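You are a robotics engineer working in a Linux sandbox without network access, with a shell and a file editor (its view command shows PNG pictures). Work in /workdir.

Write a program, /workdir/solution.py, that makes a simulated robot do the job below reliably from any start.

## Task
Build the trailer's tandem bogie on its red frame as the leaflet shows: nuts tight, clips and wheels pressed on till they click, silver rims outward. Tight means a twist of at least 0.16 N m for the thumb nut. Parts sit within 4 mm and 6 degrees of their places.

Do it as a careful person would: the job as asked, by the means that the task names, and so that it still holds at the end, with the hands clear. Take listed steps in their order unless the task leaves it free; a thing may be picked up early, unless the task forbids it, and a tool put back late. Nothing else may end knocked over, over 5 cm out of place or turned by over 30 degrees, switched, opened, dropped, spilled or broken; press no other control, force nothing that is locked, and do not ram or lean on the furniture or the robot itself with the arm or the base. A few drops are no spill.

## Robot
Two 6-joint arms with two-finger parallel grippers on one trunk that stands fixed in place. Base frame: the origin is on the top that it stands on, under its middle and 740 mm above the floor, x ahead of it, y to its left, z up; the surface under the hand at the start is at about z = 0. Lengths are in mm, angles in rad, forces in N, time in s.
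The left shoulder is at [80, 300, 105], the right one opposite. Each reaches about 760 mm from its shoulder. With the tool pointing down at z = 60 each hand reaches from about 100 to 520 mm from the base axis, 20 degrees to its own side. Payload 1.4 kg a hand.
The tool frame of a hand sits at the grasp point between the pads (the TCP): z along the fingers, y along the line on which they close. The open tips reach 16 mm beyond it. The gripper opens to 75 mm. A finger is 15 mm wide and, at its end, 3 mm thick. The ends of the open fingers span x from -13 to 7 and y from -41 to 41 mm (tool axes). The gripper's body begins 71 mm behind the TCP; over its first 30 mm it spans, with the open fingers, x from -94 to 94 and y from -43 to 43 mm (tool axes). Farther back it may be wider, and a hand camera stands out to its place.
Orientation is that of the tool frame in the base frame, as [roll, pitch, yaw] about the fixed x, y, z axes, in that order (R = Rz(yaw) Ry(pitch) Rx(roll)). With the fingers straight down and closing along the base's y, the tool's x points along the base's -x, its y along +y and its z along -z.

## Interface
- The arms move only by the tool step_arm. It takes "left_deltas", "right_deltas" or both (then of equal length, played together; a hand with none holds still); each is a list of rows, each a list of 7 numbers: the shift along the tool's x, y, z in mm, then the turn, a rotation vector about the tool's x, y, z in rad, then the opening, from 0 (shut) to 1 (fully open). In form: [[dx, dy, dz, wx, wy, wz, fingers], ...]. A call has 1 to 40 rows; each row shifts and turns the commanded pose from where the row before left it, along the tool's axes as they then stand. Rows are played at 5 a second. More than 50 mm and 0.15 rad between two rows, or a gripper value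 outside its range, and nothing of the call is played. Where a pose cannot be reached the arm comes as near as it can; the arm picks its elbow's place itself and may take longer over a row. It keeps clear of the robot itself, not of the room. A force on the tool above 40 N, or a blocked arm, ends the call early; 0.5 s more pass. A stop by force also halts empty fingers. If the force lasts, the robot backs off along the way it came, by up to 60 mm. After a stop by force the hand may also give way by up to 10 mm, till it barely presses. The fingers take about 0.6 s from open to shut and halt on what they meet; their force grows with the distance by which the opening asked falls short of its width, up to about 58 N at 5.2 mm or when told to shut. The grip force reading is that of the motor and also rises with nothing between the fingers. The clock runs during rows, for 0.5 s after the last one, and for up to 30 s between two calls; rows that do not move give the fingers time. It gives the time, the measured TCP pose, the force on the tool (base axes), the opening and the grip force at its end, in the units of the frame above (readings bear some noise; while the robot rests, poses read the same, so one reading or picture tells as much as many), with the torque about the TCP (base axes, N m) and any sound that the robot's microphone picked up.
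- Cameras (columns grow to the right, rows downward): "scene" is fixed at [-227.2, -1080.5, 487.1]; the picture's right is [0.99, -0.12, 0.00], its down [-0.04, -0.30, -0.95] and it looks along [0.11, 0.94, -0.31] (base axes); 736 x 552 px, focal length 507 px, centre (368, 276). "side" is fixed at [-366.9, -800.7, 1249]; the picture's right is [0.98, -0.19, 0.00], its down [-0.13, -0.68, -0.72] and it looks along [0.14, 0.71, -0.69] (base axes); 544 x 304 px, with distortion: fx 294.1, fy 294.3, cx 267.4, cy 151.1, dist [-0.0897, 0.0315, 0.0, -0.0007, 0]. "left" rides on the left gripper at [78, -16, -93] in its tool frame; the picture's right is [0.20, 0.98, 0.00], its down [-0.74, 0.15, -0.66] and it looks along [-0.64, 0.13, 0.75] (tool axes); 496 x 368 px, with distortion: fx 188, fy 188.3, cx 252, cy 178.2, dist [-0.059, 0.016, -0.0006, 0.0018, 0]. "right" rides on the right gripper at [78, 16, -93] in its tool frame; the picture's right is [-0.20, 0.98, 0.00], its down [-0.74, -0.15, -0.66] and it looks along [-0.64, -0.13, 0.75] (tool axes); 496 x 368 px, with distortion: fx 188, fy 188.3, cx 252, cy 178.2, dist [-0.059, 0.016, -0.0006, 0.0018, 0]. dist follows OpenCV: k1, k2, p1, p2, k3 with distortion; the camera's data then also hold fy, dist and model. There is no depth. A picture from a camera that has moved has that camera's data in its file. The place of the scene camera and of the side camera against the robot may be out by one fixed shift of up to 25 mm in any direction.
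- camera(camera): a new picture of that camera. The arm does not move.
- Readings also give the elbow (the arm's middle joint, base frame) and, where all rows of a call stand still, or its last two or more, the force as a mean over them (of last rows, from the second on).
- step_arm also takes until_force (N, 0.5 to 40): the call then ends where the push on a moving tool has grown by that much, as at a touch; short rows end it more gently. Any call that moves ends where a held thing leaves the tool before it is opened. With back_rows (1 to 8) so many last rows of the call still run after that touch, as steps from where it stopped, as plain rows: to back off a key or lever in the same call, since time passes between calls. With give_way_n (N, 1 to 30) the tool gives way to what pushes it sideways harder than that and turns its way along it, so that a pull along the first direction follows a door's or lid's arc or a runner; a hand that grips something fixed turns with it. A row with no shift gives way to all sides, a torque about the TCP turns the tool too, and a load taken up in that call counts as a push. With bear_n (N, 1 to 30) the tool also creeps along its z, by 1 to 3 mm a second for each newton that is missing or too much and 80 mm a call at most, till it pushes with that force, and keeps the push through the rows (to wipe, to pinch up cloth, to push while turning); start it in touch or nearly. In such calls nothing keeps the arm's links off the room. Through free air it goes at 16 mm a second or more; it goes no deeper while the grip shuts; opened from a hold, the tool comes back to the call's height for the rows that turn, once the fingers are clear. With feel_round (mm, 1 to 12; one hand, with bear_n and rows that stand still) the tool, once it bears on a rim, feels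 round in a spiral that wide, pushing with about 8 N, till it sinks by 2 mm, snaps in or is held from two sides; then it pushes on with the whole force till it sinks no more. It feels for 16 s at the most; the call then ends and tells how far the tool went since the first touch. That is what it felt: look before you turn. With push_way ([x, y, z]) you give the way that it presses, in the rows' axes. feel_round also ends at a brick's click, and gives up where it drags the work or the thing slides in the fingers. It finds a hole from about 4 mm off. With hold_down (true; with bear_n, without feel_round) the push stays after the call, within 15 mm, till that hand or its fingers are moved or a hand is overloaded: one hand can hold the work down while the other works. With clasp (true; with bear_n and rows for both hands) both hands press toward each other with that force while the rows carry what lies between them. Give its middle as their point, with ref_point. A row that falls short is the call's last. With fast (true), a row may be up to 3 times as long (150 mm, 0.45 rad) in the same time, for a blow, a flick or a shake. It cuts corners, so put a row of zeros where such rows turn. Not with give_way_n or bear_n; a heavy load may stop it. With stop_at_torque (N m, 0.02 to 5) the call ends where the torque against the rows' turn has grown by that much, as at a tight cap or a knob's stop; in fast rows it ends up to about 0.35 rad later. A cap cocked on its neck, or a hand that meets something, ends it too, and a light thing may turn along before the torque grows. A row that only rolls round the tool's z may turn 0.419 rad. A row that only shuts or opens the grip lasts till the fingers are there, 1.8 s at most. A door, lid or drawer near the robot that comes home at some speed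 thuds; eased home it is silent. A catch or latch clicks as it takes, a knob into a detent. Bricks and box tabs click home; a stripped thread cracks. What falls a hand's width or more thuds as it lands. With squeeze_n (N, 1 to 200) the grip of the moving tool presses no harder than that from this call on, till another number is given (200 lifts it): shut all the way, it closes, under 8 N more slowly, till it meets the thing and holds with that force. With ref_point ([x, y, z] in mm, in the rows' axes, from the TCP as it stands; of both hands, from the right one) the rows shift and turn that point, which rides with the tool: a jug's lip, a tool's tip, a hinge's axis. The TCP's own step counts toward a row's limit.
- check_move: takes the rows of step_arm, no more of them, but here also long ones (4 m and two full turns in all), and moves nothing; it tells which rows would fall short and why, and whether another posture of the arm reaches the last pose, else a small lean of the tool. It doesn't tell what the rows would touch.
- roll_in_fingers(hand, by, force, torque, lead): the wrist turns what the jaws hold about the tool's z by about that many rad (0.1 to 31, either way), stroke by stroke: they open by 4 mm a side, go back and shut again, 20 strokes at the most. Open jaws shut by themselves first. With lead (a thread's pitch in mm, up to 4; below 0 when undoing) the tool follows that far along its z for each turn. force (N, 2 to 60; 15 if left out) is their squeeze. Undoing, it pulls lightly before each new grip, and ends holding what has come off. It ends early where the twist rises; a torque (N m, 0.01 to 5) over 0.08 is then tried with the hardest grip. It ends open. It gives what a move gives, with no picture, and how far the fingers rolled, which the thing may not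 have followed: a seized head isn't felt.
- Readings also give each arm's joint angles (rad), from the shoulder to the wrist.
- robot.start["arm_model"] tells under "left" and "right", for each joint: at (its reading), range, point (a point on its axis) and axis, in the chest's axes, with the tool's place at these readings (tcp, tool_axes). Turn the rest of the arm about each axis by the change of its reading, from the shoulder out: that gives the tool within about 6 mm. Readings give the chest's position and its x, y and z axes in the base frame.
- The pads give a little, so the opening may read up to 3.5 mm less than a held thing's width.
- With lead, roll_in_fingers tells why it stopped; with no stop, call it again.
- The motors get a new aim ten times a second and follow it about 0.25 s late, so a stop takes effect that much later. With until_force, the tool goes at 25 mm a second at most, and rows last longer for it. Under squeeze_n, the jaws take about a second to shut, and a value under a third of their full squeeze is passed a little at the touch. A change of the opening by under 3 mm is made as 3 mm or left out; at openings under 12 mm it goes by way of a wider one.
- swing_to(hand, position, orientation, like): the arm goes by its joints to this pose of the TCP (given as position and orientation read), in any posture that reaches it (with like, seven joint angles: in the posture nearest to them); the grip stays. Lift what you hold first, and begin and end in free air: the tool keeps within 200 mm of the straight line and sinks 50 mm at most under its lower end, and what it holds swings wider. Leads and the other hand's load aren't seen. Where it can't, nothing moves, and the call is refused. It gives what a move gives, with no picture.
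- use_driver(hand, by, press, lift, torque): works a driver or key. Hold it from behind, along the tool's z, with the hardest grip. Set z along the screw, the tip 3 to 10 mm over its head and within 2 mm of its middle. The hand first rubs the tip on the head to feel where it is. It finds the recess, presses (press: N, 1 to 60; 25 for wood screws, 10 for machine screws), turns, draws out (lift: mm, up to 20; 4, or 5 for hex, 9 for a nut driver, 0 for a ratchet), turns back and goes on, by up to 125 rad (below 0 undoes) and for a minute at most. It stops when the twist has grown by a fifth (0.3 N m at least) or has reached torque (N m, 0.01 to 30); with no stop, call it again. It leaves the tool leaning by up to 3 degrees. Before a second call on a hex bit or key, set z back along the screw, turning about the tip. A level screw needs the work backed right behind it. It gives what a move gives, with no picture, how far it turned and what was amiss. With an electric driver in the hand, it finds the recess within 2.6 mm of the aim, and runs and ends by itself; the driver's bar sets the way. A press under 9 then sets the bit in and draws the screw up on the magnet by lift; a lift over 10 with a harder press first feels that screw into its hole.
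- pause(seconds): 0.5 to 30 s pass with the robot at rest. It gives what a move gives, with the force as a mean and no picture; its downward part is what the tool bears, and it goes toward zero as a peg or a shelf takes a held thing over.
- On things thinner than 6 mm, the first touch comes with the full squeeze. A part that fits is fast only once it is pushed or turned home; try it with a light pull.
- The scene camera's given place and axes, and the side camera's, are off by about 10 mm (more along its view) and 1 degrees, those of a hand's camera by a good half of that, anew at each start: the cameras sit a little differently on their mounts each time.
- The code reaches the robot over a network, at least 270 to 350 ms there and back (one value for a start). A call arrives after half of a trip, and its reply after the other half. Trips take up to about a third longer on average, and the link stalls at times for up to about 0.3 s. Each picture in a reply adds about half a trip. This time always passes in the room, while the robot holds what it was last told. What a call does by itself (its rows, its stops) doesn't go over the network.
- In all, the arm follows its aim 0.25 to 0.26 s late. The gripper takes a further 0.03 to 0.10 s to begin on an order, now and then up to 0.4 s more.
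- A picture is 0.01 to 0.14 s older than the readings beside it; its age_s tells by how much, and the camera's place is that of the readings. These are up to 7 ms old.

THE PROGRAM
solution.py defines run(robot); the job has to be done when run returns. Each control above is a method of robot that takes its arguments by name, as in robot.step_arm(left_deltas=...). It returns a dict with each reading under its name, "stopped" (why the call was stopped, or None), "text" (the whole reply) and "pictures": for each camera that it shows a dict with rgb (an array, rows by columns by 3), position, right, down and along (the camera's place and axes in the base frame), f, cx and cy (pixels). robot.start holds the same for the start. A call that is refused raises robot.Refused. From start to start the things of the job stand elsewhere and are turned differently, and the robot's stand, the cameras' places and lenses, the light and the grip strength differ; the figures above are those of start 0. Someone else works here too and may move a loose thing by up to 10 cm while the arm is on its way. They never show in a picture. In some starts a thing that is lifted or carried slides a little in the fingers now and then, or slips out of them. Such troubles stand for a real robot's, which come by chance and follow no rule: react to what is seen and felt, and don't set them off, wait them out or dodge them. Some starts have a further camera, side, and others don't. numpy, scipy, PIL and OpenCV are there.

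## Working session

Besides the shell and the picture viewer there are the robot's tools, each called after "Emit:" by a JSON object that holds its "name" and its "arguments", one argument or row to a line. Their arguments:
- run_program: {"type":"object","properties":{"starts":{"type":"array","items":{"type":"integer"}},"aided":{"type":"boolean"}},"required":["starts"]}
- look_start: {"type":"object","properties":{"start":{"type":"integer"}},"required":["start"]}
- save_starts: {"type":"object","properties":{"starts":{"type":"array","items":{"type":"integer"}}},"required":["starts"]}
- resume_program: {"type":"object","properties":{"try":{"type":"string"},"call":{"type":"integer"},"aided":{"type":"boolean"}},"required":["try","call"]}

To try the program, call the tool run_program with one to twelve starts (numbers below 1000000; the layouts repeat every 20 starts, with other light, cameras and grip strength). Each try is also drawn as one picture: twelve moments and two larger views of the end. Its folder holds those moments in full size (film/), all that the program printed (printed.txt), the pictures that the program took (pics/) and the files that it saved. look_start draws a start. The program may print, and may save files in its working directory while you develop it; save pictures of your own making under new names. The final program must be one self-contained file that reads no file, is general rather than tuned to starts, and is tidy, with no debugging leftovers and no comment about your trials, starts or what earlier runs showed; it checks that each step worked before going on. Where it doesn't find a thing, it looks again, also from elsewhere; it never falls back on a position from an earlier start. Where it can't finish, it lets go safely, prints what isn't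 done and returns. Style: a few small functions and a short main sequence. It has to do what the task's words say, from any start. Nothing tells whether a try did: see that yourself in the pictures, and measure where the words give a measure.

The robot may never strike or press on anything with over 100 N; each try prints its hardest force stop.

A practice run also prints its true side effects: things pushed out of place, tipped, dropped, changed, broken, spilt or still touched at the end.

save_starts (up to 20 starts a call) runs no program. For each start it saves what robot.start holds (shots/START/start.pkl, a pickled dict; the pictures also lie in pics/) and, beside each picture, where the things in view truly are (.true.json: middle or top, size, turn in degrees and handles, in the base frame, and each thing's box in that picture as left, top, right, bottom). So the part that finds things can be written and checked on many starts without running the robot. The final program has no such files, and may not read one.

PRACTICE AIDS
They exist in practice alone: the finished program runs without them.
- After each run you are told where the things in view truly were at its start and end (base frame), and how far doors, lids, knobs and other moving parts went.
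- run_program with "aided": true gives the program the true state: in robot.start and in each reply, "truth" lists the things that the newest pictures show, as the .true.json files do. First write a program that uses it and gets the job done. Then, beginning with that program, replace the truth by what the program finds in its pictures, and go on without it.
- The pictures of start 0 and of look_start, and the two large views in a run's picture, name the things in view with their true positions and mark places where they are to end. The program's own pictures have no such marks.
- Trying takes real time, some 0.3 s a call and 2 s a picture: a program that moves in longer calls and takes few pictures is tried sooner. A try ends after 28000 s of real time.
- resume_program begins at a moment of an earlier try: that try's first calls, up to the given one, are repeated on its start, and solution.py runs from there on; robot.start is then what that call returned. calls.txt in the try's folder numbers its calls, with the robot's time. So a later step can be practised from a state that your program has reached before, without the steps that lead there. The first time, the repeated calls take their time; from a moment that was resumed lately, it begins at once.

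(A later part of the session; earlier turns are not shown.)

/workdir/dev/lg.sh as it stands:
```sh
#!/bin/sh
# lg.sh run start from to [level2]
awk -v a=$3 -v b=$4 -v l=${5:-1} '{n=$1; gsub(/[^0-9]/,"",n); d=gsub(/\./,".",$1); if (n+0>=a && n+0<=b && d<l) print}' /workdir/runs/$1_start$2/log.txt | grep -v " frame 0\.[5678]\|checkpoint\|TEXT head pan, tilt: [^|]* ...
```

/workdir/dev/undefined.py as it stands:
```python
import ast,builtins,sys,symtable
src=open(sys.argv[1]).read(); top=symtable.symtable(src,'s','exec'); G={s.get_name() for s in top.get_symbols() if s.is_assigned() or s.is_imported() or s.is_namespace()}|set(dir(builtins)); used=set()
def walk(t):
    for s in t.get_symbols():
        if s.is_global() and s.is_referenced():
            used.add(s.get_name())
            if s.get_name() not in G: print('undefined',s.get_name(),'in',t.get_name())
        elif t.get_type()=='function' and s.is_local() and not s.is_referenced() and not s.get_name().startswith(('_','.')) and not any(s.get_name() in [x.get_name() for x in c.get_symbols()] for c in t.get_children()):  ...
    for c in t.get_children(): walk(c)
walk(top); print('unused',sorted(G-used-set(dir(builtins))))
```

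```bash
cd /workdir; cat src/i_planning.py
```

```text
# ---------------------------------------------------------------- choosing grips

DOWN = turn(Y, np.pi)
RELAY, HOPELESS = 12, 60
Grip = namedtuple("Grip", "width mounts slant")
STROKE_STEP = 7.5 * DEG
WEDGE = shift([21, 0, -9]) @ DOWN @ shift(-TIP)
TOPPLES = {-2: 3, -1: .7, 0: 0, 1: .7, 2: 3}


def hand_costs(bench, arm, room, tools, widths, play):
    """What it costs to grip or let go at a row of tool poses, and the poses, raised where the fingers need it."""
    cost, tools = arm.strain(tools), tools.copy()
    for other, T in bench.shunned:
        alike = (length(place(tools) - place(T)) < 25) & ((tools[:, :3, :3] * T[:3, :3]).sum((1, 2)) > 2.93)
        cost += 8 * (alike & (other is arm))
    k = np.isfinite(cost)
    lift, crowding = room.crowding(tools[k], np.broadcast_to(widths, cost.shape)[k])
    cost[k] += np.where(lift <= play, crowding + lift / 3, np.inf)
    tools[k, 2, 3] += lift
    return cost, tools


def grip_costs(bench, arm, room, kind, poses, grips, widths, usable, play):
    """For each pose of a part and each grip: the cost and the tool pose of the best way that its symmetry allows."""
    tools = poses[:, None, None, None] @ kind.symmetries[:, None, None] @ grips
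    cost = np.full(tools.shape[:-2], np.inf)
    k = usable & (tools[..., 2, 2] < -.35) & (abs(tools[..., 2, 1]) < .72)
    cost[k], tools[k] = hand_costs(bench, arm, room, tools[k], np.broadcast_to(widths[:, None], k.shape)[k], play)
    cost += 25 * tools[..., 2, 1] ** 2
    best = cost.argmin(1)[:, None]
    return np.take_along_axis(cost, best, 1)[:, 0], np.take_along_axis(tools, best[..., None, None], 1)[:, 0]


def seat_costs(bench, arm, room, kind, seats, grips, widths, usable):
    """The same for mounting a part, which has to come to its seat from the right side."""
    poses = bench.frame @ kind.seats[seats]
    cost, tools = grip_costs(bench, arm, room, kind, poses, grips, widths, usable, kind.play[1] - 2)
    for k, pose in enumerate(poses):
        away = shift(entry(kind, pose))
        cost[k] += arm.strain(away @ tools[k], 10) * (1 if kind is CLIP else .5)
        cost[k] += (2 - above(room.near, apply(away @ pose, kind.shape.skin(400)[0])).min()).clip(0) * 2
    return cost, tools


def entry(kind, seat):
    """From a seat to where a part begins its way onto it."""
    return kind.entry * (seat[:3, 2] if kind is WHEEL else Z)


def free_spots(taken, radius):
    """Bare places on the table, well apart, the roomiest and most central first."""
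    gaps = cv2.distanceTransform((taken == 0).astype(np.uint8), cv2.DIST_L2, 5)
    points = box(np.arange(170, 480, 10), np.arange(-360, 361, 10), [0])
    gap = gaps[tuple((points[:, :2] - MAP_CORNER).astype(int).T)]
    order = np.argsort(length(points - 270 * X) / 2 - gap.clip(0, radius + 30) * 3)
    spots = []
    for point in points[order][gap[order] > 25]:
        if len(spots) < 10 and all(length(point - other) > 65 for other in spots):
            spots.append(point)
    return spots


class Plan:
    """What each grip on a part of some kind still costs on its way to each free seat, if need be by way of the table."""

    def __init__(self, bench, kind):
        self.bench, self.kind, self.seats = bench, kind, bench.free_seats(kind)
        self.stops = np.zeros((0, 4, 4))
        self.onward = self.mount_costs(self.seats, [])

    def mount_costs(self, seats, taken):
        """The costs by seat, arm, grip and approach, with some further seats taken."""
        bench, kind = self.bench, self.kind
        things = bench.things(*bench.loose(kind)) + [(kind.shape, bench.frame @ kind.seats[k]) for k in taken]
        room, mounting = Room(bench.terrain, things), kind.usable & (np.arange(len(kind.grips)) < 2)[:, None]
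        return np.stack([seat_costs(bench, arm, room, kind, seats, kind.grips, kind.widths, mounting)[0]
                         for arm in bench.arms], 1)

    def urgency(self):
        """How much dearer each seat gets if it is left till last."""
        last = [self.mount_costs([k], set(self.seats) - {k}).min() for k in self.seats]
        return (np.minimum(last, HOPELESS) - self.onward.min((1, 2, 3))).clip(0, 30)

    def pick_costs(self, arm, room, poses):
        kind = self.kind
        return grip_costs(self.bench, arm, room, kind, poses, kind.grips, kind.widths, kind.usable, kind.play[0])

    def add_stops(self):
        """Allows for setting the part down, and gripping it anew."""
        kind, room, stops, risks = self.kind, self.bench.room(), [], []
        seats = self.bench.frame @ kind.seats[self.seats]
        taken = np.maximum(room.wide, widened(stamp([(kind.shape, shift(entry(kind, T)) @ T) for T in seats]), 25))
        for spot, (k, rest) in itertools.product(free_spots(taken, kind.shape.radius), enumerate(kind.rests)):
            flat = kind.round and abs(rest[2, 2]) > .9
            poses = lying(*spot[:2], np.arange(0, 360, 360 if flat else 20) * DEG) @ levelled(kind, rest)
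            poses = poses[(above(taken, apply(poses, kind.shape.skin(400)[0]) * [1, 1, 0]) == 0).all(1)]
            stops.append(poses)
            risks += [RELAY + (0 if k == 0 else 20 if kind.round else 4)] * len(poses)
        if risks:
            picks = np.stack([np.concatenate([self.pick_costs(arm, room, poses)[0] for poses in stops if len(poses)])
                              for arm in self.bench.arms], 1)
            drops = np.min([np.roll(picks, k, -1) + cost for k, cost in self.topples().items()], 0)
            for _ in range(3):
                self.values = (picks + self.onward[:, None]).min((2, 3, 4)) + risks
                self.onward = np.minimum(self.onward, (drops + self.values[..., None, None, None]).min(1))
            self.stops = np.concatenate(stops)

    def topples(self):
        """By how many steps of approach a part may be let go aslant, and at what cost."""
        return {0: 0} if self.kind in (WHEEL, AXLE) else TOPPLES


def choose_pick(bench, kind):
    """The part, arm, tool pose and grip of the best next pick; the last two are None where there is no grip."""
    plan, parts = Plan(bench, kind), bench.loose(kind)
    picks = [[plan.pick_costs(arm, bench.room(part), part.pose[None]) for arm in bench.arms] for part in parts]
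    costs = np.array([[cost[0] + (arm is not bench.busy) * .3 for (cost, _), arm in zip(row, bench.arms)] for row in picks])
    entries = np.array([place(T) + entry(kind, T) for T in bench.frame @ kind.seats[plan.seats]])
    near = np.array([length(entries - place(part.pose)) < 2.6 * kind.shape.radius for part in parts])
    delay = 6 * (near.sum(0) - near) - plan.urgency()
    for widen in (plan.add_stops, None):
        totals = (costs[:, None] + plan.onward).clip(0, HOPELESS)
        best = totals.min((2, 3, 4))
        p, s = min(zip(*linear_sum_assignment(best)), key=lambda pair: best[pair] + delay[pair])
        if best[p, s] < RELAY + 5 or not widen:
            break
        widen()
    log("choose", kind.name, best.round(1).tolist(), "stops", len(plan.stops), delay[p].round(), p, plan.seats[s])  #D
    parts[p].bound = plan.seats[s]
    if best[p, s] == HOPELESS:
        return parts[p], *choose_slanted_pick(bench, parts[p])
    a, g, k = np.unravel_index(totals[p, s].argmin(), totals.shape[2:])
    return parts[p], bench.arms[a], picks[p][a][1][0, g, k], Grip(kind.widths[g], g < 2, 0)


def choose_slanted_pick(bench, part):
    """For a part that offers no proper grip, one aslant that will do to lay it down elsewhere."""
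    kind, room, options = part.kind, bench.room(part), []
    for arm, slant in itertools.product(bench.arms, np.array([-45, -30, -15, 15, 30, 45]) * DEG):
        grips = kind.grips @ shift(PAD) @ turn(X, slant) @ shift(-PAD)
        cost, tools = grip_costs(bench, arm, room, kind, part.pose[None], grips, kind.widths + 5, kind.usable, 5)
        k = np.unravel_index(cost.argmin(), cost.shape)
        options.append((cost[k] + 5 * abs(slant) + k[1] // 2 * 2, arm, tools[k], Grip(kind.widths[k[1]] + 5, False, slant)))
    cost, *best = min(options, key=lambda option: option[0])
    log("slanted", round(cost, 1), best[2])  #D
    return best if cost < HOPELESS else (bench.nearest_arm(place(part.pose)), None, None)


def choose_drop(bench, arm):
    """Where the held part goes: its seat and the tool pose there, or None and a tool pose over the table."""
    part, grip, width = arm.part, inv(arm.held), np.array([arm.grasp.width])
    kind, room = part.kind, bench.room()
    direct, tool = seat_costs(bench, arm, room, kind, [part.bound], grip[None, None], width, arm.grasp.mounts)
    if direct.item() < RELAY + 5:
        return part.bound, tool[0, 0, 0]
    plan = Plan(bench, kind)
    plan.add_stops()
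    if len(plan.stops):
        steps, extra = np.array(list(plan.topples().items())).T
        grips = grip @ shift(PAD) @ turn(Y, steps * 2 * np.pi / APPROACHES) @ shift(-PAD)
        cost, tools = grip_costs(bench, arm, room, kind, plan.stops, grips[None], width, True, 8)
        cost = cost[:, 0] + extra + plan.values[plan.seats.index(part.bound), :, None].clip(0, HOPELESS)
        n, k = np.unravel_index(cost.argmin(), cost.shape)
        log("drop", round(direct.item(), 1), round(cost[n, k], 1), show(plan.stops[n]), steps[k])  #D
        if cost[n, k] < direct.item():
            return None, tools[n, 0, k]
    if np.isinf(direct.item()):
        raise Trouble(f"no place for the {kind.name}")
    return part.bound, tool[0, 0, 0]


def choose_tipping(bench, wheel):
    """An arm, its tool pose beside a flat wheel, and the tool poses that tip the wheel upright over a free spot."""
    plan, room, options = Plan(bench, WHEEL), bench.room(wheel), []
    plan.add_stops()
    around, angles = turn(Z, np.arange(0, 360, 10) * DEG), np.linspace(0, 84, 13) * DEG
    heights = 43 * np.sin(angles) + 13 * np.cos(angles) + 6 + 16 * ramp(angles, 60 * DEG, 84 * DEG)
    spots = shift(place(plan.stops[plan.stops[:, 2, 2] > .9]) * [1, 1, 0])
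    paths = (spots[:, None] @ around).reshape(-1, 1, 4, 4) @ shift(np.outer(heights, Z)) @ turn(Y, -angles) @ WEDGE
    tight = (7 - above(room.wide, apply(paths, BODY_POINTS)).min((1, 2))).clip(0)
    tools = wheel.pose @ (SAME if wheel.pose[2, 2] > 0 else FLIP) @ around @ shift(9 * X) @ WEDGE
    for arm in bench.arms if len(paths) else ():
        first = hand_costs(bench, arm, room, tools, WIDEST - 9, 0)[0]
        first += hand_costs(bench, arm, room, tools @ shift(13 * X), WIDEST - 9, 0)[0]
        then = arm.strain(paths).max(1) + 2 * tight
        options.append((first.min() + then.min(), arm, tools[first.argmin()], paths[then.argmin()]))
    cost, *best = min(options, key=lambda option: option[0], default=[np.inf])
    log("tipping", round(cost, 1), len(spots), *([show(best[1]), show(best[2][-1])] if best else []))  #D
    if cost > HOPELESS:
        raise Trouble("no room to stand the wheel up")
    return best


def viewpoint(bench, arm, point, radius, wanted, earlier):
    """A tool pose from which the camera sees a point well: from about a wanted side, and not as before."""
    room = bench.room()
    yaw, tilt, gap = box(np.arange(0, 360, 15) * DEG, np.arange(-30, 46, 15) * DEG, (0, 25, 60)).T
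    tools = shift(point) @ turn(Z, yaw) @ DOWN @ turn(Y, tilt) @ shift(-np.outer(gap + 45 + .6 * radius, Z) - 10 * X)
    cost, tools = hand_costs(bench, arm, room, shift(-12 * Z) @ tools, WIDEST - CLEARANCE, 0)
    tools = shift(12 * Z) @ tools
    sights = unit(place(tools @ arm.mount) - point)
    rays = point + sights[:, None] * np.arange(radius + 10, 150, 5)[:, None]
    cost = cost + gap / 25 - 8 * sights @ wanted + 5 * (above(room.known, rays) < 0).any(1)
    for view in earlier:
        cost += 8 * ramp(sights @ unit(place(view.pose) - point), .7, 1)
    if np.isinf(cost.min()):
        raise Trouble("no view of it")
    return tools[cost.argmin()]


def choose_stroke(bench, nut):
    """The arm and the tool poses for the longest easy clockwise stroke on a nut."""
    room, options = bench.room(nut), []
    for arm, tilt in itertools.product(bench.arms, np.arange(-40, 41, 10) * DEG):
        tools = shift(place(nut.pose)) @ turn(Z, -np.arange(96) * STROKE_STEP) @ DOWN @ turn(Y, tilt) @ shift(-PAD)
        cost, _ = hand_costs(bench, arm, room, tools, NUT.widths[0], 0)
        good = (cost[1:] < 6.5) & (cost[:-1] < 6.5) & (abs(np.diff(arm.joints(tools), axis=0)).max(1) < .5)
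        for first in range(48):
            steps = min(np.argmin(np.r_[good[first:], False]), 28)
            merit = np.log(steps + 1e-3) * 3 - cost[first:first + steps + 1].mean() - 4 * abs(tilt) - .3 * (arm is not bench.busy)
            options.append((merit, steps, arm, tools[first:first + steps + 1]))
    _, steps, arm, tools = max(options, key=lambda option: option[0])
    log("stroke", arm.side, steps, round(_, 1), show(tools[0]))  #D
    if steps < 3:
        raise Trouble("no room to turn the nut")
    return arm, tools


def cheapest(bench, room, tools, width, extra):
    """The best arm and tool pose of several, the pose given from the frame."""
    costs = np.array([hand_costs(bench, arm, room, tools, width, 0)[0] + extra + (arm is not bench.busy) for arm in bench.arms])
    a, k = np.unravel_index(costs.argmin(), costs.shape)
    log("cheapest", bench.arms[a].side, round(costs.min(), 1), show(tools[k]))  #D
    if np.isinf(costs.min()):
        raise Trouble("no room for the hand")
    return bench.arms[a], inv(bench.frame) @ tools[k]


def choose_press(bench, clip):
    """The arm and tool pose that have the shut fingertips over a clip, and the soft wrist right above them."""
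    yaw, tilt = box(np.arange(0, 360, 15) * DEG, np.arange(-29, -4, 4) * DEG).T
    tools = shift(place(clip.pose) + 12 * Z) @ turn(Z, yaw) @ DOWN @ turn(Y, tilt) @ shift(-TIP)
    return cheapest(bench, bench.room(clip), tools, 0, 25 * abs(tilt + 13 * DEG))


def choose_pinch(bench, wheel):
    """The arm and tool pose that have one finger outside a wheel and the other behind the spring, beside the axle."""
    flip, tilt, aside = box((0, np.pi), np.arange(-50, 51, 5) * DEG, (13.2, 15, 17)).T
    middle = wheel.pose @ shift(-15.5 * Z) @ turn(X, np.pi / 2) @ turn(Z, flip)
    tools = middle @ turn(Y, tilt) @ shift(-np.outer(aside, X) - 9 * Z)
    return cheapest(bench, bench.room(), tools, WIDEST - CLEARANCE, aside / 2 + 3 * abs(tilt))


def choose_site(bench):
    """A pose of the frame near its own that leaves the wheels a free way on to the axles; None if its own does."""
    moves = box(np.arange(-44, 45, 4), np.arange(-44, 45, 4), np.arange(-10, 11, 5) * DEG)
    moves = moves[(abs(length(moves[:, :2]) - 29) < 14) | ~moves.any(1)]
    sites = nudge(bench.frame, moves @ np.eye(6)[[0, 1, 5]]).astype(np.float32)
    ways = [shift(k * entry(WHEEL, T)) @ T for T in WHEEL.seats for k in (0, .5, 1)]
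    wheels = apply(sites, np.concatenate([apply(T, WHEEL.shape.skin(400)[0]) for T in ways]))
    plate = apply(sites, box(np.linspace(-55, 55, 23), np.linspace(-125, 125, 51), [0]))
    others = np.maximum(bench.terrain, stamp(bench.things()[1:]))
    cost = length(moves[:, :2]) / 50 + 4 * abs(moves[:, 2]) + 3.2 * moves.any(1)
    cost += 14 * ramp(apply(sites, place(np.array(ways)))[..., 0].max(1), 505, 605)
    for margin, toll in (0, 4), (4, 2), (9, 1):
        cost += toll * ramp(-above(widened(bench.terrain, margin), wheels).min(1), -2, 4)
        cost += toll * ramp((above(widened(others, margin), plate) < 0).sum(1), 0, 4)
    log("site", round(cost[~moves.any(1)][0], 1), round(cost.min(), 1), moves[cost.argmin()] / [1, 1, DEG])  #D
    return sites[cost.argmin()].astype(float) if moves[cost.argmin()].any() else None


def choose_hold(bench, site):
    """The arm and tool pose that grip the frame's middle cross member, and can take it to a site."""
    flip, tilt, aside = box((0, np.pi), np.arange(-45, 21, 5) * DEG, np.arange(-12, 13, 4)).T
    grips = turn(Z, flip) @ DOWN @ shift(np.outer(aside, X) - 18 * Z) @ turn(Y, tilt) @ shift(-PAD)
    extra = np.min([arm.strain(site @ grips) for arm in bench.arms], 0) + abs(aside) / 8
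    return cheapest(bench, bench.room(), bench.frame @ grips, 14, extra)
```

```bash
cd /workdir; cat src/j_steps.py
```

```text
# ---------------------------------------------------------------- looking, picking, mounting

def look_round(bench, arm, point, radius, sides):
    """Pictures of a place from about these sides."""
    bench.use(arm)
    views = []
    for side in sides:
        tool = viewpoint(bench, arm, point, radius, unit(Z + side), views)
        with shunning(bench, arm, tool):
            arm.travel(bench.room(), tool, None if arm.part else WIDEST)
        views.append(arm.look())
    return views


@contextmanager
def shunning(bench, arm, tool):
    """Keeps the arm away, from now on, from a pose at which a step goes wrong."""
    try:
        yield
    except Trouble:
        bench.shunned.append((arm, tool))
        raise


def lose(bench, part):
    """Gives up what was known of a part's place."""
    bench.parts.remove(part)
    bench.last_seen = place(part.pose) * [1, 1, 0]
    for arm in bench.arms:
        arm.part = None if arm.part is part else arm.part
    raise Trouble(f"the {part.kind.name} isn't where it was")


def dismiss(bench, part):
    """Takes what looked like a part for something else."""
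    bench.mistaken.append((WASHER.shape, part.pose))
    lose(bench, part)


def search(bench, kind):
    """Looks for a missing part: round where it was last seen, or else over the whole table."""
    point, bench.last_seen = bench.last_seen, None
    if point is not None:
        views = look_round(bench, bench.nearest_arm(point), point, 140, (.5 * Y, -.5 * Y, -.5 * X, .5 * X))
    else:
        views = []
        for arm in bench.arms:
            bench.use(arm)
            for q in mirrored(arm, SURVEY + RNG.uniform(-4, 4, SURVEY.shape) * [1, 0, 0, 0, 0, 1] * DEG):
                with suppress(Trouble):
                    arm.travel(bench.room(), arm.tool(q), 0)
                views.append(arm.look())
    bench.search(kind, views)
    bench.forget([(kind.shape, part.pose) for part in bench.loose(kind)])
    log("searched", kind.name, [(show(part.pose), round(part.quality, 2)) for part in bench.loose(kind)])  #D
    if point is None and not bench.loose(kind):
        bench.mistaken = []


def inspect(bench, arm, part):
    """Takes a part's pose from close by."""
    kind, point = part.kind, place(part.pose)
    side = unit(part.pose[:3, :3] @ kind.across * [1, 1, 0] + .01 * Y) * (1.3 if kind is WHEEL else .8)
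    views, screens = look_round(bench, arm, point, kind.shape.radius, (side, -side)), bench.near(point, part)
    found = Part(kind, *presence(kind.shape, part.pose, views, screens, doubts((2, 2, .3), (.2, .2, 3))))
    if kind is not WHEEL or found.quality < .52:
        found = polish(examine(kind, point, views, screens, 6 + kind.shape.radius / 8, [part.pose]), views, screens)
    log("inspect", kind.name, arm.side, show(found.pose), round(found.quality, 2), place(found.pose) - point)  #D
    if not distinct([found], bench.things(part), .42):
        dismiss(bench, part)
    part.pose = found.pose @ FLIP if kind is WHEEL and found.pose[:3, 2] @ part.pose[:3, 2] < 0 else found.pose
    if kind is WHEEL:
        turn_silver_up(part, views, screens)
        if part.silver < .4:
            turn_silver_up(part, look_round(bench, arm, point, 90, (3 * side, -3 * side)), screens)
    part.quality = 1
    part.seen_by.append(arm)


def presence(shape, T, views, screens, doubt):
    """Fits a pose that is nearly known; returns it with how well edges and paints agree."""
    T, share, _ = refine([(shape, view) for view in views], T, doubt, reaches=(4, 3, 2, 2), screens=screens)
    return T, share ** .6 * max(likeness(shape, T[None], views)[0] / len(views), 0) ** .4


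def pick(bench, arm, part, tool, grasp):
    """Grips a loose part."""
    kind, grip, screens = part.kind, inv(part.pose) @ tool, bench.near(place(part.pose), part)
    hover = shift(max(apply(part.pose, kind.shape.corners)[:, 2].max() + 28 - tool[2, 3], 25) * Z) @ tool
    arm.travel(bench.room(), hover, grasp.width + CLEARANCE)
    arm.settle(hover, 2)
    for view in views_of(place(part.pose), [arm.look()], screens, 1):
        doubt = doubts((1.5, 1.5, .6), (.5, .5, .1 if kind.round and abs(part.pose[2, 2]) > .9 else 2))
        T, quality = presence(kind.shape, part.pose, [view], screens, doubt)
        log("hover", kind.name, round(quality, 2), difference(T, part.pose)[:3], difference(T, part.pose)[3:] / DEG, show(tool))  #D
        if quality > .3:
            part.pose, tool = T, T @ grip
        elif not part.tries:
            part.tries = 1
            raise Trouble(f"the {kind.name} has moved")
    left = arm.creep(tool, -Z, 7)
    if left > kind.play[0]:
        raise Trouble("the fingers met something")
    arm.settle(shift(max(left, 0) * Z) @ tool, 1.2, 3)
    planned = inv(grip @ shift(PAD) @ turn(X, -grasp.slant) @ shift(-PAD))
    held = nudge(planned, difference(inv(arm.pose) @ part.pose, inv(grip)) * [1, 0, 1, 0, 1, 0])
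    arm.grip(0)
    log("gripped", round(left, 1), arm.opening, difference(held, planned)[:3])  #D
    if not grasp.width - (9 if grasp.slant else 4) < arm.opening < grasp.width + 1.5:
        if kind is AXLE and grasp.width < arm.opening < 15:
            part.pose, part.seen_by = part.pose @ turn(Z, 30 * DEG), [arm]
        arm.grip(grasp.width + CLEARANCE)
        raise Trouble(f"the grip on the {kind.name} is wrong")
    arm.part, arm.held, arm.taken, arm.grasp, part.tries = part, held, held, grasp, 0


def fetch(bench, kind):
    """Picks up the next part of a kind; returns the arm that holds it."""
    while bench.loose(kind):
        part, arm, tool, grasp = choose_pick(bench, kind)
        if tool is None:
            part.tries += 1
            if part.tries > 2:
                dismiss(bench, part)
        elif arm in part.seen_by:
            bench.use(arm)
            part.seen_by = []
            with shunning(bench, arm, tool):
                pick(bench, arm, part, tool, grasp)
            return arm
        inspect(bench, arm, part)
    raise Trouble(f"no {kind.name} is to be seen")


def seek_frame(bench, arm):
    """Takes the frame's pose anew, from several sides."""
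    views = look_round(bench, arm, place(bench.frame), 170, (.5 * Y, -.5 * Y, -.5 * X))
    bogie, rough = bench.bogie(), find_frame(views)
    starts = [bench.frame, rough if rough[:3, 0] @ bench.frame[:3, 0] > 0 else rough @ turn(Z, np.pi)]
    starts += [climb(bogie, T, views, doubts((8, 8, 2), (2, 2, 4))) for T in starts]
    fits = [refine([(bogie, view) for view in views], T, doubts((9, 9, .5), (.2, .2, 4)), lying(*T[:2, 3], heading(T[:, 0])),
                   (7, 5, 4, 3, 2, 2), load_of(arm)) for T in starts]
    T, share, _ = max(fits, key=lambda fit: fit[1])
    log("sought", [round(fit[1], 2) for fit in fits], difference(T, bench.frame)[:3], difference(T, bench.frame)[3:] / DEG)  #D
    if share > .35:
        bench.frame_sought = bench.step
        bench.move_frame(T)


def load_of(arm):
    return [(arm.part.kind.shape, arm.pose @ arm.held)] if arm.part else []


def locate_frame(bench, arm, view):
    """The frame's pose as this picture has it; where that is in doubt, the frame is sought anew."""
    sightings, doubt = [(bench.bogie(), view)], doubts((3, 3, 1.2), (.3, .3, 1.5))
    screens = load_of(arm) + [(p.kind.shape, p.pose) for p in bench.parts if not p.checked and p is not arm.part
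                              and length(place(p.pose) - place(bench.frame)) < 230]
    T, share, _ = refine(sightings, bench.frame, doubt, None, (6, 4, 3, 2), screens)
    if share < .62:
        starts = [T, *nudge(bench.frame, box((-6, 0, 6), (-6, 0, 6)) @ np.eye(6)[:2])]
        T, share = best_fit(sightings, starts, doubt, bench.frame, screens, .006)
    move = difference(T, bench.frame) * [1, 1, 0, 0, 0, 1]
    log("frame", round(share, 2), difference(T, bench.frame)[:3], difference(T, bench.frame)[3:] / DEG)  #D
    if share < .43 + .17 * ramp(length(move / doubts(1, .5)), 4, 8) and bench.step > bench.frame_sought + 1:
        seek_frame(bench, arm)
        raise Trouble("the frame may have moved")
    bench.move_frame(nudge(bench.frame, move * .7 * ramp(share, .5, .65)))
    return T if share > .4 else bench.frame


def reach_in(bench, arm, grip, opening, play=4):
    """Lowers the hand to a tool pose that is given from the frame; returns the frame's pose as the hand sees it."""
    bench.use(arm)
    over = shift(max(88 - grip[2, 3], 24) * Z)
    with shunning(bench, arm, bench.frame @ grip):
        arm.travel(bench.room(), over @ bench.frame @ grip, opening)
        frame = locate_frame(bench, arm, arm.look())
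        arm.settle(over @ frame @ grip)
        if arm.creep(frame @ grip, -Z, 5) > play:
            raise Trouble("the fingers met something")
    return frame


def make_room(bench):
    """Drags the bare frame a little way, if the wheels would have no room where it stands."""
    site = choose_site(bench)
    if site is not None:
        arm, grip = choose_hold(bench, site)
        reach_in(bench, arm, grip, 28)
        arm.grip(0)
        grip = inv(bench.frame) @ arm.pose
        left = arm.creep(site @ grip, unit(place(site @ grip) - place(arm.pose)), 8)
        arm.relax()
        T = arm.pose @ inv(grip)
        log("dragged", round(left, 1), arm.opening, arm.force, difference(T, site)[:3], difference(T, site)[3:] / DEG)  #D
        bench.move_frame(lying(*T[:2, 3], heading(T[:, 0])))
        arm.grip(28)
        seek_frame(bench, arm)


def measure_load(arm, view):
    """Takes from a picture how the part sits in the fingers; a small one's distance counts in full once it has slid."""
    shape, own, near = arm.part.kind.shape, copy(view), np.arange(-6, 7, 3)
    own.pose = arm.mount
    starts = [climb(shape, arm.held, [own], doubts((3, .2, 2), (.1, 7, .1))), *shift(box(near, [0], near)) @ arm.held]
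    toll = .012 if shape is WHEEL.shape else .02
    T, share = best_fit([(shape, own)], starts, doubts((3, .3, 3), (.5, 3, .5)), arm.held, toll=toll)
    log("load", round(share, 2), difference(T, arm.held)[:3], difference(T, arm.held)[3:] / DEG, arm.opening)  #D
    slide, sight = place(T) - place(arm.taken), unit(place(T) - place(arm.mount))
    trust = max(ramp(shape.radius, 0, 45), ramp(length(np.cross(slide, sight)), 1.5, 3))
    arm.held = shift((trust - 1) * (slide @ sight) * sight) @ T


def check_load(bench, arm):
    """Notices when the part has left the fingers."""
    if arm.part and arm.opening < 4:
        arm.part.pose = arm.pose @ arm.held
        lose(bench, arm.part)


def let_go(bench, arm):
    part, arm.part = arm.part, None
    arm.relax()
    part.pose = arm.pose @ arm.held
    arm.grip(arm.grasp.width + CLEARANCE)
    return part


def lay_down(bench, arm):
    """Lets go just above the table, where the part comes to rest."""
    part = let_go(bench, arm)
    part.pose = levelled(part.kind, part.pose)
    arm.rise(bench.room())


def set_down(bench, arm, tool):
    """Lays the held part on the table, to be gripped anew."""
    kind, hover = arm.part.kind, shift(25 * Z) @ tool
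    arm.travel(bench.room(), hover)
    check_load(bench, arm)
    measure_load(arm, arm.look())
    arm.settle(hover, 2)
    lowest = min(bottom(kind.shape, tool @ arm.held), apply(tool, finger_points(arm.grasp.width + CLEARANCE))[:, 2].min())
    arm.creep(shift(-(lowest + 1) * Z) @ tool, -Z, 4)
    lay_down(bench, arm)


def lies_flat(part):
    return part.kind is WHEEL and abs(part.pose[2, 2]) > .75


def stand_up(bench, wheel):
    """Stands a flat wheel on its tread. It is too wide to be gripped, but wedges between the open fingers."""
    arm, tool, tipping = choose_tipping(bench, wheel)
    bench.use(arm)
    wheel.seen_by = []
    with shunning(bench, arm, tool):
        arm.travel(bench.room(), shift(35 * Z) @ tool, WIDEST)
        arm.settle(shift(35 * Z) @ tool, 1.5)
        if arm.creep(tool, -Z, 7) > 5:
            raise Trouble("the fingers met something")
        arm.settle(tool, 1.2, 3)
        arm.creep(tool @ shift(13 * X), tool[:3, 0], 3)
        arm.grip(0, 12)
        log("wedged", arm.opening)  #D
        arm.part, arm.held, arm.grasp = wheel, inv(tool @ shift(9 * X)) @ wheel.pose, Grip(WIDEST, False, 0)
        arm.taken = arm.held
        arm.travel(bench.room(), tipping[0])
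        check_load(bench, arm)
    arm.follow(arm.solved(tipping[1:]))
    lay_down(bench, arm)


def line_up(bench, arm, goal, away):
    """Holds the part off its goal on the frame, by pictures of both; returns the tool pose for the goal."""
    tool = bench.frame @ goal @ inv(arm.held)
    for _ in range(3):
        arm.settle(shift(away) @ tool, 1.5)
        check_load(bench, arm)
        view = arm.look()
        measure_load(arm, view)
        tool, before = locate_frame(bench, arm, view) @ goal @ inv(arm.held), tool
        if length(place(tool) - place(before)) < 4:
            break
    return tool


def lead_in(bench, arm, seat, tool):
    """Brings the held part on to its seat as far as it goes without force, feeling for the way if need be."""
    kind, goal = arm.part.kind, inv(bench.frame) @ tool @ arm.held
    raised = length(place(goal) - place(kind.seats[seat]))
    out, reach = unit(entry(kind, bench.frame @ goal)), kind.entry - raised
    arm.travel(bench.room(), shift(out * reach) @ tool)
    for offsets in (0, 2.2, -2.2), (0, 4.4, -4.4, 2j, -2j), (0, 3 + 2j, 3 - 2j, -3 + 2j, -3 - 2j, 6.6, -6.6):
        tool, back = line_up(bench, arm, goal, out * reach), reach
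        across = unit(np.cross(place(tool @ arm.held) - place(tool @ arm.mount), out))
        for offset in offsets:
            aimed = shift(offset.real * np.cross(out, across) + offset.imag * across) @ tool
            arm.settle(shift(out * back) @ aimed)
            left = arm.creep(aimed, -out, 3)
            log("led in", kind.name, seat, offset, round(left + raised, 1), difference(arm.pose, aimed)[:3], arm.force, show(tool))  #D
            if left + raised < kind.play[1]:
                return
            arm.relax()
            back = min(left + 6, reach)
            caught = arm.creep(shift(out * back) @ aimed, out, 3) > 3
            if caught:
                log("caught")  #D
                return
        arm.creep(shift(out * reach) @ tool, out, 6)
    arm.grasp = arm.grasp._replace(mounts=False)
    raise Trouble(f"the {kind.name} doesn't go on")


def deliver(bench, arm):
    """Takes the held part to its seat, or to a stop on the way."""
    seat, tool = choose_drop(bench, arm)
    with shunning(bench, arm, tool):
        if seat is None:
            return set_down(bench, arm, tool)
        arm.sounds = ""
        lead_in(bench, arm, seat, tool)
    part = let_go(bench, arm)
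    part.seat, part.tries, part.fast = seat, 0, "snap" in arm.sounds
    bench.move_frame(bench.frame)


# ---------------------------------------------------------------- fastening and checking

def meets_twist(arm, path, torque):
    """Turns the hand along a path; returns whether a twist of that much stopped it."""
    try:
        arm.follow(path, stop_at_torque=torque)
    except Trouble as trouble:
        if "torque" not in str(trouble):
            raise
        return True
    return False


def screw(bench, nut):
    """Turns a nut down its stud, stroke by stroke, and at last slowly with a hard grip; returns whether it is tight."""
    arm, tools = choose_stroke(bench, nut)
    grips, down, wide = inv(bench.frame) @ shift(2 * Z) @ tools, False, NUT.widths[0] + CLEARANCE
    for stroke in range(8 * 48 // len(tools) + 2):
        if stroke % 4 == 0:
            tools = reach_in(bench, arm, grips[0], wide) @ grips
        path = arm.solved(tools)
        arm.settle(tools[0], 1.2, 3)
        arm.grip(0, 200 if down else 20)
        if arm.opening < 18:
            arm.grip(wide)
            return False
        slowly = np.linspace(path[:-1], path[1:], 4, axis=1)[:6, 1:].reshape(-1, 6)
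        opening, start = arm.opening, arm.pose  #D
        stopped = meets_twist(arm, slowly, .3) if down else meets_twist(arm, path[1:], .15)
        log("stroke", down, stopped, round(length(untwist(inv(start) @ arm.pose)[3:]) / DEG), opening, arm.opening, arm.torque, arm.force, difference(arm.pose @ shift(PAD), start @ shift(PAD))[:3])  #D
        arm.relax()
        arm.grip(wide)
        if down and stopped:
            return True
        down = stopped
        arm.follow(path[length(path - arm.q).argmin()::-1])
    return False


def press(bench, clip):
    """Presses a clip home with the shut fingertips, harder and harder; returns whether it clicked."""
    arm, grip = choose_press(bench, clip)
    arm.sounds = ""
    tool = reach_in(bench, arm, shift(-5 * Z) @ grip, 0, 10) @ shift(-5 * Z) @ grip
    for force in (22, 28, 33, 37, 44):
        if "snap" not in arm.sounds:
            log("press", force, difference(arm.pose @ shift(TIP), tool @ shift(TIP))[:3], arm.force)  #D
            with suppress(Trouble):
                arm.press(-force * Z, TIP)
    log("pressed", difference(arm.pose @ shift(TIP), tool @ shift(TIP))[:3], arm.sounds)  #D
    return "snap" in arm.sounds


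def pinch(bench, wheel):
    """Presses a wheel home between the fingers, against the spring; returns whether it clicked."""
    arm, grip = choose_pinch(bench, wheel)
    arm.sounds = ""
    reach_in(bench, arm, grip, WIDEST)
    for squeeze in (25, 25, 35, 35, 45, 45, 200, 200):
        if "snap" not in arm.sounds:
            arm.grip(0, squeeze)
            log("pinched", squeeze, arm.opening, arm.sounds)  #D
    arm.grip(WIDEST)
    return "snap" in arm.sounds


FASTENINGS = {NUT: screw, CLIP: press, WHEEL: pinch}


def sits(bench, part, seat, view, slack):
    """Whether a picture shows a part within some slack of its seat, rather than farther out or elsewhere."""
    kind, screens = part.kind, bench.near(place(seat), part)
    poses = shift(np.outer([*range(0, slack + 1, 3), slack + 6], unit(entry(kind, seat)))) @ seat
    *within, (_, beyond) = fits = [presence(kind.shape, T, [view], screens, doubts(1.5, 1.5)) for T in poses]
    log("SEATED", kind.name, part.seat, *[(round(float(q), 2), difference(T, seat)[:3].round().tolist()) for T, q in fits])  #D
    return any(quality > max(.34, beyond - .06) and length(difference(T, expected) / doubts((5, 5, 3.5), 6)) < 1
               for (T, quality), expected in zip(within, poses))


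def check_seated(bench, part, slack):
    """Looks whether a part sits on its seat, in doubt from two more sides; if not, it is loose."""
    arm, kind = bench.busy, part.kind
    arm.rise(bench.room())
    for side in (None, .7 * bench.frame[:3, 0], -.7 * bench.frame[:3, 0]):
        view = arm.look() if side is None else look_round(bench, arm, place(part.pose), kind.shape.radius, [side])[0]
        if sits(bench, part, locate_frame(bench, arm, view) @ kind.seats[part.seat], view, slack):
            return
    if not part.fast:
        part.seat = None
        raise Trouble(f"the {kind.name} isn't on its seat")


def secure(bench, part):
    """Fastens a part that has been put on, if its kind needs that, and checks it. A clip gets one try to a placing."""
    fasten = FASTENINGS.get(part.kind)
    if fasten and not part.fast and part.tries < 3:
        if part.tries:
            check_seated(bench, part, 6)
        part.fast, part.tries = fasten(bench, part), part.tries + 1
        if not part.fast:
            part.seat = None if part.kind is CLIP else part.seat
            raise Trouble(f"the {part.kind.name} isn't fast")
    check_seated(bench, part, 0)
    part.checked = True


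# ---------------------------------------------------------------- the job

def advance(bench, kind):
    """Takes the next step with the parts of a kind."""
    for part in bench.parts:
        if part.seat is not None and not part.checked:
            return secure(bench, part)
    if bench.busy and bench.busy.part:
        return deliver(bench, bench.busy)
    if not bench.loose(kind):
        search(bench, kind)
    for wheel in filter(lies_flat, bench.loose(kind)):
        if wheel.tries < 6:
            wheel.tries += bool(wheel.seen_by)
            return stand_up(bench, wheel) if wheel.seen_by else inspect(bench, bench.nearest_arm(place(wheel.pose)), wheel)
    deliver(bench, fetch(bench, kind))


def attempt(bench, step, *arguments):
    """Takes a step, and brings the arm clear if it goes wrong; returns whether it worked."""
    bench.step += 1
    checkpoint(bench, (bench.unfinished() or [WHEEL])[0])  #D
    try:
        step(bench, *arguments)
        return True
    except Trouble as trouble:
        log("TROUBLE", trouble)  #D
    if arm := bench.busy:
        with suppress(Trouble):
            arm.relax()
            check_load(bench, arm)
        with suppress(Trouble):
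            if not arm.part and arm.fingers < arm.opening - 2:
                arm.grip(arm.opening + CLEARANCE)
            arm.rise(bench.room())
    troubled()  #D
    return False


def withdraw(bench):
    """Lays down what is still held, and parks the arms."""
    arm = bench.busy
    if arm and arm.part:
        arm.grasp = arm.grasp._replace(mounts=False)
        deliver(bench, arm)
    bench.use(None)


def run(robot):
    bench = Bench(robot)
    any(attempt(bench, make_room) for _ in range(3))
    while bench.unfinished() and bench.step < 110:
        attempt(bench, advance, bench.unfinished()[0])
    any(attempt(bench, withdraw) for _ in range(5))
    undone = bench.unfinished() + [part.kind for part in bench.parts if part.kind in FASTENINGS and not part.fast]
    print("Not done: " + ", ".join(kind.name + "s" for kind in KINDS if kind in undone) if undone else "The bogie is built.")
```

```bash
cd /workdir/dev; for s in 13 0; do echo == $s; W=200 ./lg.sh 039 $s 48 900 | grep "R step\|TROUBLE\|wedged\|tipping\|dropped\|Error" | head -50; done
```

```text
== 13
[70] dropped 74.9 [([276.0, 137.0, 36.0], 41)]
[84] R step 74.9 [([259.0, 143.0, 13.0], 0)]
[84] tipping inf 2 (255.6,98.2,18.0 yaw 78 z [0.0, 0.0, -1.0]) (236.0,360.7,94.7 yaw 170 z [0.98, -0.17, -0.1])
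[84] TROUBLE no room to stand the wheel up
[87] R step 74.9 [([259.0, 143.0, 13.0], 0)]
[87] tipping inf 2 (255.6,98.2,18.0 yaw 78 z [0.0, 0.0, -1.0]) (236.0,360.7,94.7 yaw 170 z [0.98, -0.17, -0.1])
[87] TROUBLE no room to stand the wheel up
[89] R step 74.9 [([259.0, 143.0, 13.0], 0)]
[89] tipping inf 2 (255.6,98.2,18.0 yaw 78 z [0.0, 0.0, -1.0]) (236.0,360.7,94.7 yaw 170 z [0.98, -0.17, -0.1])
[89] TROUBLE no room to stand the wheel up
[91] R step 74.9 [([259.0, 143.0, 13.0], 0)]
[91] tipping inf 2 (255.6,98.2,18.0 yaw 78 z [0.0, 0.0, -1.0]) (236.0,360.7,94.7 yaw 170 z [0.98, -0.17, -0.1])
[91] TROUBLE no room to stand the wheel up
[93] R step 74.9 [([259.0, 143.0, 13.0], 0)]
[93] tipping inf 2 (255.6,98.2,18.0 yaw 78 z [0.0, 0.0, -1.0]) (236.0,360.7,94.7 yaw 170 z [0.98, -0.17, -0.1])
[93] TROUBLE no room to stand the wheel up
[95] R step 74.9 [([259.0, 143.0, 13.0], 0)]
[95] tipping inf 2 (255.6,98.2,18.0 yaw 78 z [0.0, 0.0, -1.0]) (236.0,360.7,94.7 yaw 170 z [0.98, -0.17, -0.1])
[95] TROUBLE no room to stand the wheel up
[97] R step 74.9 [([259.0, 143.0, 13.0], 0)]
[139] R step 39.5 [([259.0, 143.0, 13.0], 0), ([349.0, 7.0, 43.0], 89)]
[160] dropped 74.9 [([259.0, 143.0, 13.0], 0), ([257.0, -216.0, 24.0], 163), ([350.0, 8.0, 43.0], 90)]
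[234] TROUBLE the wheel isn't fast
[237] R step 74.9 [([259.0, 143.0, 13.0], 0), ([257.0, -216.0, 24.0], 163), ([346.0, 0.0, 43.0], 90)]
[308] TROUBLE the wheel isn't fast
[311] R step 74.6 [([259.0, 143.0, 13.0], 0), ([257.0, -216.0, 24.0], 163), ([343.0, -4.0, 43.0], 90)]
[379] TROUBLE the wheel isn't fast
[382] R step 74.9 [([259.0, 143.0, 13.0], 0), ([257.0, -216.0, 24.0], 163), ([341.0, -4.0, 43.0], 90)]
[433] R step 0.0 [([259.0, 143.0, 13.0], 0), ([257.0, -216.0, 24.0], 163), ([341.0, -4.0, 43.0], 90)]
[487] R step 74.6 [([259.0, 143.0, 13.0], 0), ([257.0, -216.0, 24.0], 163), ([341.0, -4.0, 43.0], 90)]
[536] tipping 261.8 2 (216.7,-245.0,36.1 yaw 36 z [0.11, -0.4, -0.91]) (236.0,360.7,94.7 yaw 170 z [0.98, -0.17, -0.1])
[536] TROUBLE no room to stand the wheel up
[538] R step 0.0 [([259.0, 143.0, 13.0], 0), ([257.0, -216.0, 24.0], 163), ([341.0, -4.0, 43.0], 90)]
[587] tipping 261.8 2 (216.7,-245.0,36.1 yaw 36 z [0.11, -0.4, -0.91]) (236.0,360.7,94.7 yaw 170 z [0.98, -0.17, -0.1])
[587] TROUBLE no room to stand the wheel up
[589] R step 0.0 [([259.0, 143.0, 13.0], 0), ([257.0, -216.0, 24.0], 163), ([341.0, -4.0, 43.0], 90)]
[638] tipping 261.8 2 (216.7,-245.0,36.1 yaw 36 z [0.11, -0.4, -0.91]) (236.0,360.7,94.7 yaw 170 z [0.98, -0.17, -0.1])
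[638] TROUBLE no room to stand the wheel up
[640] R step 0.0 [([259.0, 143.0, 13.0], 0), ([257.0, -216.0, 24.0], 163), ([341.0, -4.0, 43.0], 90)]
[665] dropped 74.9 [([259.0, 143.0, 13.0], 0), ([257.0, -216.0, 24.0], 163), ([341.0, -4.0, 43.0], 90), ([461.0, -3.0, 37.0], 136)]
[723] tipping 261.8 2 (216.7,-245.0,36.1 yaw 36 z [0.11, -0.4, -0.91]) (236.0,360.7,94.7 yaw 170 z [0.98, -0.17, -0.1])
[723] TROUBLE no room to stand the wheel up
== 0
[67] dropped 75.0 [([320.0, 196.0, 35.0], 40)]
[80] R step 75.0 [([303.0, 198.0, 13.0], 0)]
[80] tipping inf 2 (336.0,212.1,19.1 yaw -162 z [0.0, -0.0, -1.0]) (396.0,-330.0,94.7 yaw 180 z [0.99, 0.0, -0.1])
[80] TROUBLE no room to stand the wheel up
[82] R step 75.0 [([303.0, 198.0, 13.0], 0)]
[82] tipping inf 2 (336.0,212.1,19.1 yaw -162 z [0.0, -0.0, -1.0]) (396.0,-330.0,94.7 yaw 180 z [0.99, 0.0, -0.1])
[82] TROUBLE no room to stand the wheel up
[84] R step 75.0 [([303.0, 198.0, 13.0], 0)]
[84] tipping inf 2 (336.0,212.1,19.1 yaw -162 z [0.0, -0.0, -1.0]) (396.0,-330.0,94.7 yaw 180 z [0.99, 0.0, -0.1])
[84] TROUBLE no room to stand the wheel up
[86] R step 75.0 [([303.0, 198.0, 13.0], 0)]
[86] tipping inf 2 (336.0,212.1,19.1 yaw -162 z [0.0, -0.0, -1.0]) (396.0,-330.0,94.7 yaw 180 z [0.99, 0.0, -0.1])
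[86] TROUBLE no room to stand the wheel up
[88] R step 75.0 [([303.0, 198.0, 13.0], 0)]
[88] tipping inf 2 (336.0,212.1,19.1 yaw -162 z [0.0, -0.0, -1.0]) (396.0,-330.0,94.7 yaw 180 z [0.99, 0.0, -0.1])
[88] TROUBLE no room to stand the wheel up
[90] R step 75.0 [([303.0, 198.0, 13.0], 0)]
[90] tipping inf 2 (336.0,212.1,19.1 yaw -162 z [0.0, -0.0, -1.0]) (396.0,-330.0,94.7 yaw 180 z [0.99, 0.0, -0.1])
[90] TROUBLE no room to stand the wheel up
[92] R step 75.0 [([303.0, 198.0, 13.0], 0)]
[145] R step 39.6 [([303.0, 198.0, 13.0], 0), ([349.0, -76.0, 43.0], 90)]
[166] dropped 74.8 [([303.0, 198.0, 13.0], 0), ([349.0, -76.0, 43.0], 90), ([385.0, -323.0, 35.0], 39)]
[246] TROUBLE the wheel isn't fast
[249] R step 74.6 [([303.0, 198.0, 13.0], 0), ([342.0, -77.0, 43.0], 90), ([380.0, -307.0, 13.0], 0)]
[322] TROUBLE the wheel isn't fast
[325] R step 74.8 [([303.0, 198.0, 13.0], 0), ([339.0, -74.0, 43.0], 90), ([380.0, -307.0, 13.0], 0)]
[394] TROUBLE the wheel isn't fast
[397] R step 75.0 [([303.0, 198.0, 13.0], 0), ([338.0, -73.0, 43.0], 90), ([380.0, -307.0, 13.0], 0)]
[449] R step 0.0 [([303.0, 198.0, 13.0], 0), ([338.0, -73.0, 43.0], 90), ([380.0, -307.0, 13.0], 0)]
[504] R step 75.0 [([303.0, 198.0, 13.0], 0), ([338.0, -73.0, 43.0], 90), ([380.0, -307.0, 13.0], 0)]
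[555] tipping inf 0
[555] TROUBLE no room to stand the wheel up
[557] R step 0.0 [([303.0, 198.0, 13.0], 0), ([338.0, -73.0, 43.0], 90), ([380.0, -307.0, 13.0], 0)]
[607] tipping inf 0
[607] TROUBLE no room to stand the wheel up
[609] R step 0.0 [([303.0, 198.0, 13.0], 0), ([338.0, -73.0, 43.0], 90), ([380.0, -307.0, 13.0], 0)]
[659] tipping inf 0
[659] TROUBLE no room to stand the wheel up
[661] R step 0.0 [([303.0, 198.0, 13.0], 0), ([338.0, -73.0, 43.0], 90), ([380.0, -307.0, 13.0], 0)]
[679] dropped 74.8 [([303.0, 198.0, 13.0], 0), ([338.0, -73.0, 43.0], 90), ([440.0, 116.0, 36.0], 43), ([380.0, -307.0, 13.0], 0)]
[736] tipping inf 0
[736] TROUBLE no room to stand the wheel up
```

```bash
cd /workdir/dev; sed -i 's/if kind is not WHEEL or found.quality < .52:/if kind is not WHEEL or found.quality < .45:/' ../src/j_steps.py; python build.py dev; python undefined.py sol.py | grep -v "unused local"; cat debug.py
```

```text
unused ['AXLE_HEIGHT', 'PICS', 'os']


import resource, os, pickle, time, json, traceback
np.set_printoptions(precision=1, suppress=True, linewidth=200)
LEVEL = 1
CALLS = [0]
LOGFILE = [None]
PICS = [0]
CONFIG = json.load(open("/workdir/dev/config.json"))


def log(*a, level=1):
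    a = [np.round(x, 2).tolist() if isinstance(x, (list, float)) and x and not isinstance(x, list) else x for x in a]
    if LOGFILE[0] is not None:
        print(f"[{CALLS[0]}]" + "." * (level - 1), *a, file=LOGFILE[0], flush=True)
    elif level <= LEVEL:
        print(*a)


def show(T):
    return f"({T[0, 3]:.1f},{T[1, 3]:.1f},{T[2, 3]:.1f} yaw {np.degrees(np.arctan2(T[1, 0], T[0, 0])):.0f} z {T[:3, 2].round(2).tolist()})"


def keep_picture(arm, reply):
    pic = dict(reply["pictures"][arm.side]); pic["rgb"] = cv2.imencode(".png", np.ascontiguousarray(pic["rgb"]))[1]
    b = BENCH[0]
    state = None if b is None else (b.frame, [(p.kind.name, p.pose, p.seat) for p in b.parts if p is not arm.part])
    pickle.dump(dict(call=CALLS[0], side=arm.side, pic=pic, q=arm.q, opening=arm.opening, errors=arm.errors, mount=arm.mount, wood=arm.wood[-30:],
                     held=(arm.part.kind.name, arm.held) if arm.part else None, state=state, truth=reply.get("truth")), open(f"v{CALLS[0]}.pkl", "wb"))


class Counting:
    def __init__(self, robot):
        self.robot, self.start, self.Refused = robot, robot.start, robot.Refused

    def __getattr__(self, name):
        def call(**kw):
            CALLS[0] += 1
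            r = getattr(self.robot, name)(**kw)
            ex = [l for l in r["text"].split("\n") if l.strip() and not l.startswith(("left_", "right_", "t:", "chest", "head pan", "stops so far")) and "joints allow" not in l]
            if ex and name != "camera" or r.get("heard"): log("TEXT", " | ".join(ex)[:220])
            CLOCK[0] = r.get("t", CLOCK[0])
            return r
        return call


BENCH = [None]
CLOCK = [0]
TROUBLES = [0]


def troubled():
    TROUBLES[0] += 1
    if TROUBLES[0] > CONFIG.get("troubles", 1e9): raise KeyboardInterrupt


class Saver(pickle.Pickler):
    def persistent_id(self, o):
        if isinstance(o, Counting): return "robot"
        if isinstance(o, Kind): return "K" + o.name
        if isinstance(o, Shape): return "S" + next(k.name for k in KINDS if k.shape is o)
        if isinstance(o, type) and o in (Bench, Arm, Part, Grip): return "C" + o.__name__
        if isinstance(o, Grip): return ("G", float(o.width), bool(o.mounts), float(o.slant))


def load_state(f, robot):
    class Loader(pickle.Unpickler):
        def persistent_load(self, i):
            if i == "robot": return robot
            if i[0] == "G": return Grip(*i[1:])
            if i[0] == "C": return globals()[i[1:]]
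            k = next(k for k in KINDS if k.name == i[1:])
            return k if i[0] == "K" else k.shape
    return Loader(open(f, "rb")).load()


def checkpoint(bench, kind):
    BENCH[0] = bench
    log("checkpoint", kind.name, f"cpu {time.process_time():.0f} t {CLOCK[0]:.0f} at {time.strftime('%H:%M')} rss {resource.getrusage(0).ru_maxrss // 1024}")
    Saver(open(f"s{CALLS[0]}.pkl", "wb")).dump(bench)
    if CONFIG.get("until") == kind.name or CALLS[0] - CONFIG.get("call", 0) > CONFIG.get("calls", 1e9): raise KeyboardInterrupt


plain_run = run if "run" in globals() else None


def run(robot):
    global Bench
    LOGFILE[0] = open("log.txt", "w")
    robot = Counting(robot)
    try:
        if CONFIG.get("try"):
            CALLS[0] = CONFIG["call"]
            bench = load_state(f"/workdir/runs/{CONFIG['try']}/s{CONFIG['call']}.pkl", robot)
            Bench.__new__ = lambda cls, robot: bench
            Bench.__init__ = lambda self, robot: None
        plain_run(robot)
    except KeyboardInterrupt:
        pass
    except Exception:
        log(traceback.format_exc()); print(traceback.format_exc()[-600:])
    print("cpu", round(time.process_time()), "calls", CALLS[0], "troubles", TROUBLES[0])
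```

```bash
cd /workdir/dev; echo '{"troubles":16,"calls":2200}' > config.json; cp -r ../src ../src_040
```

```text
(no output)
```

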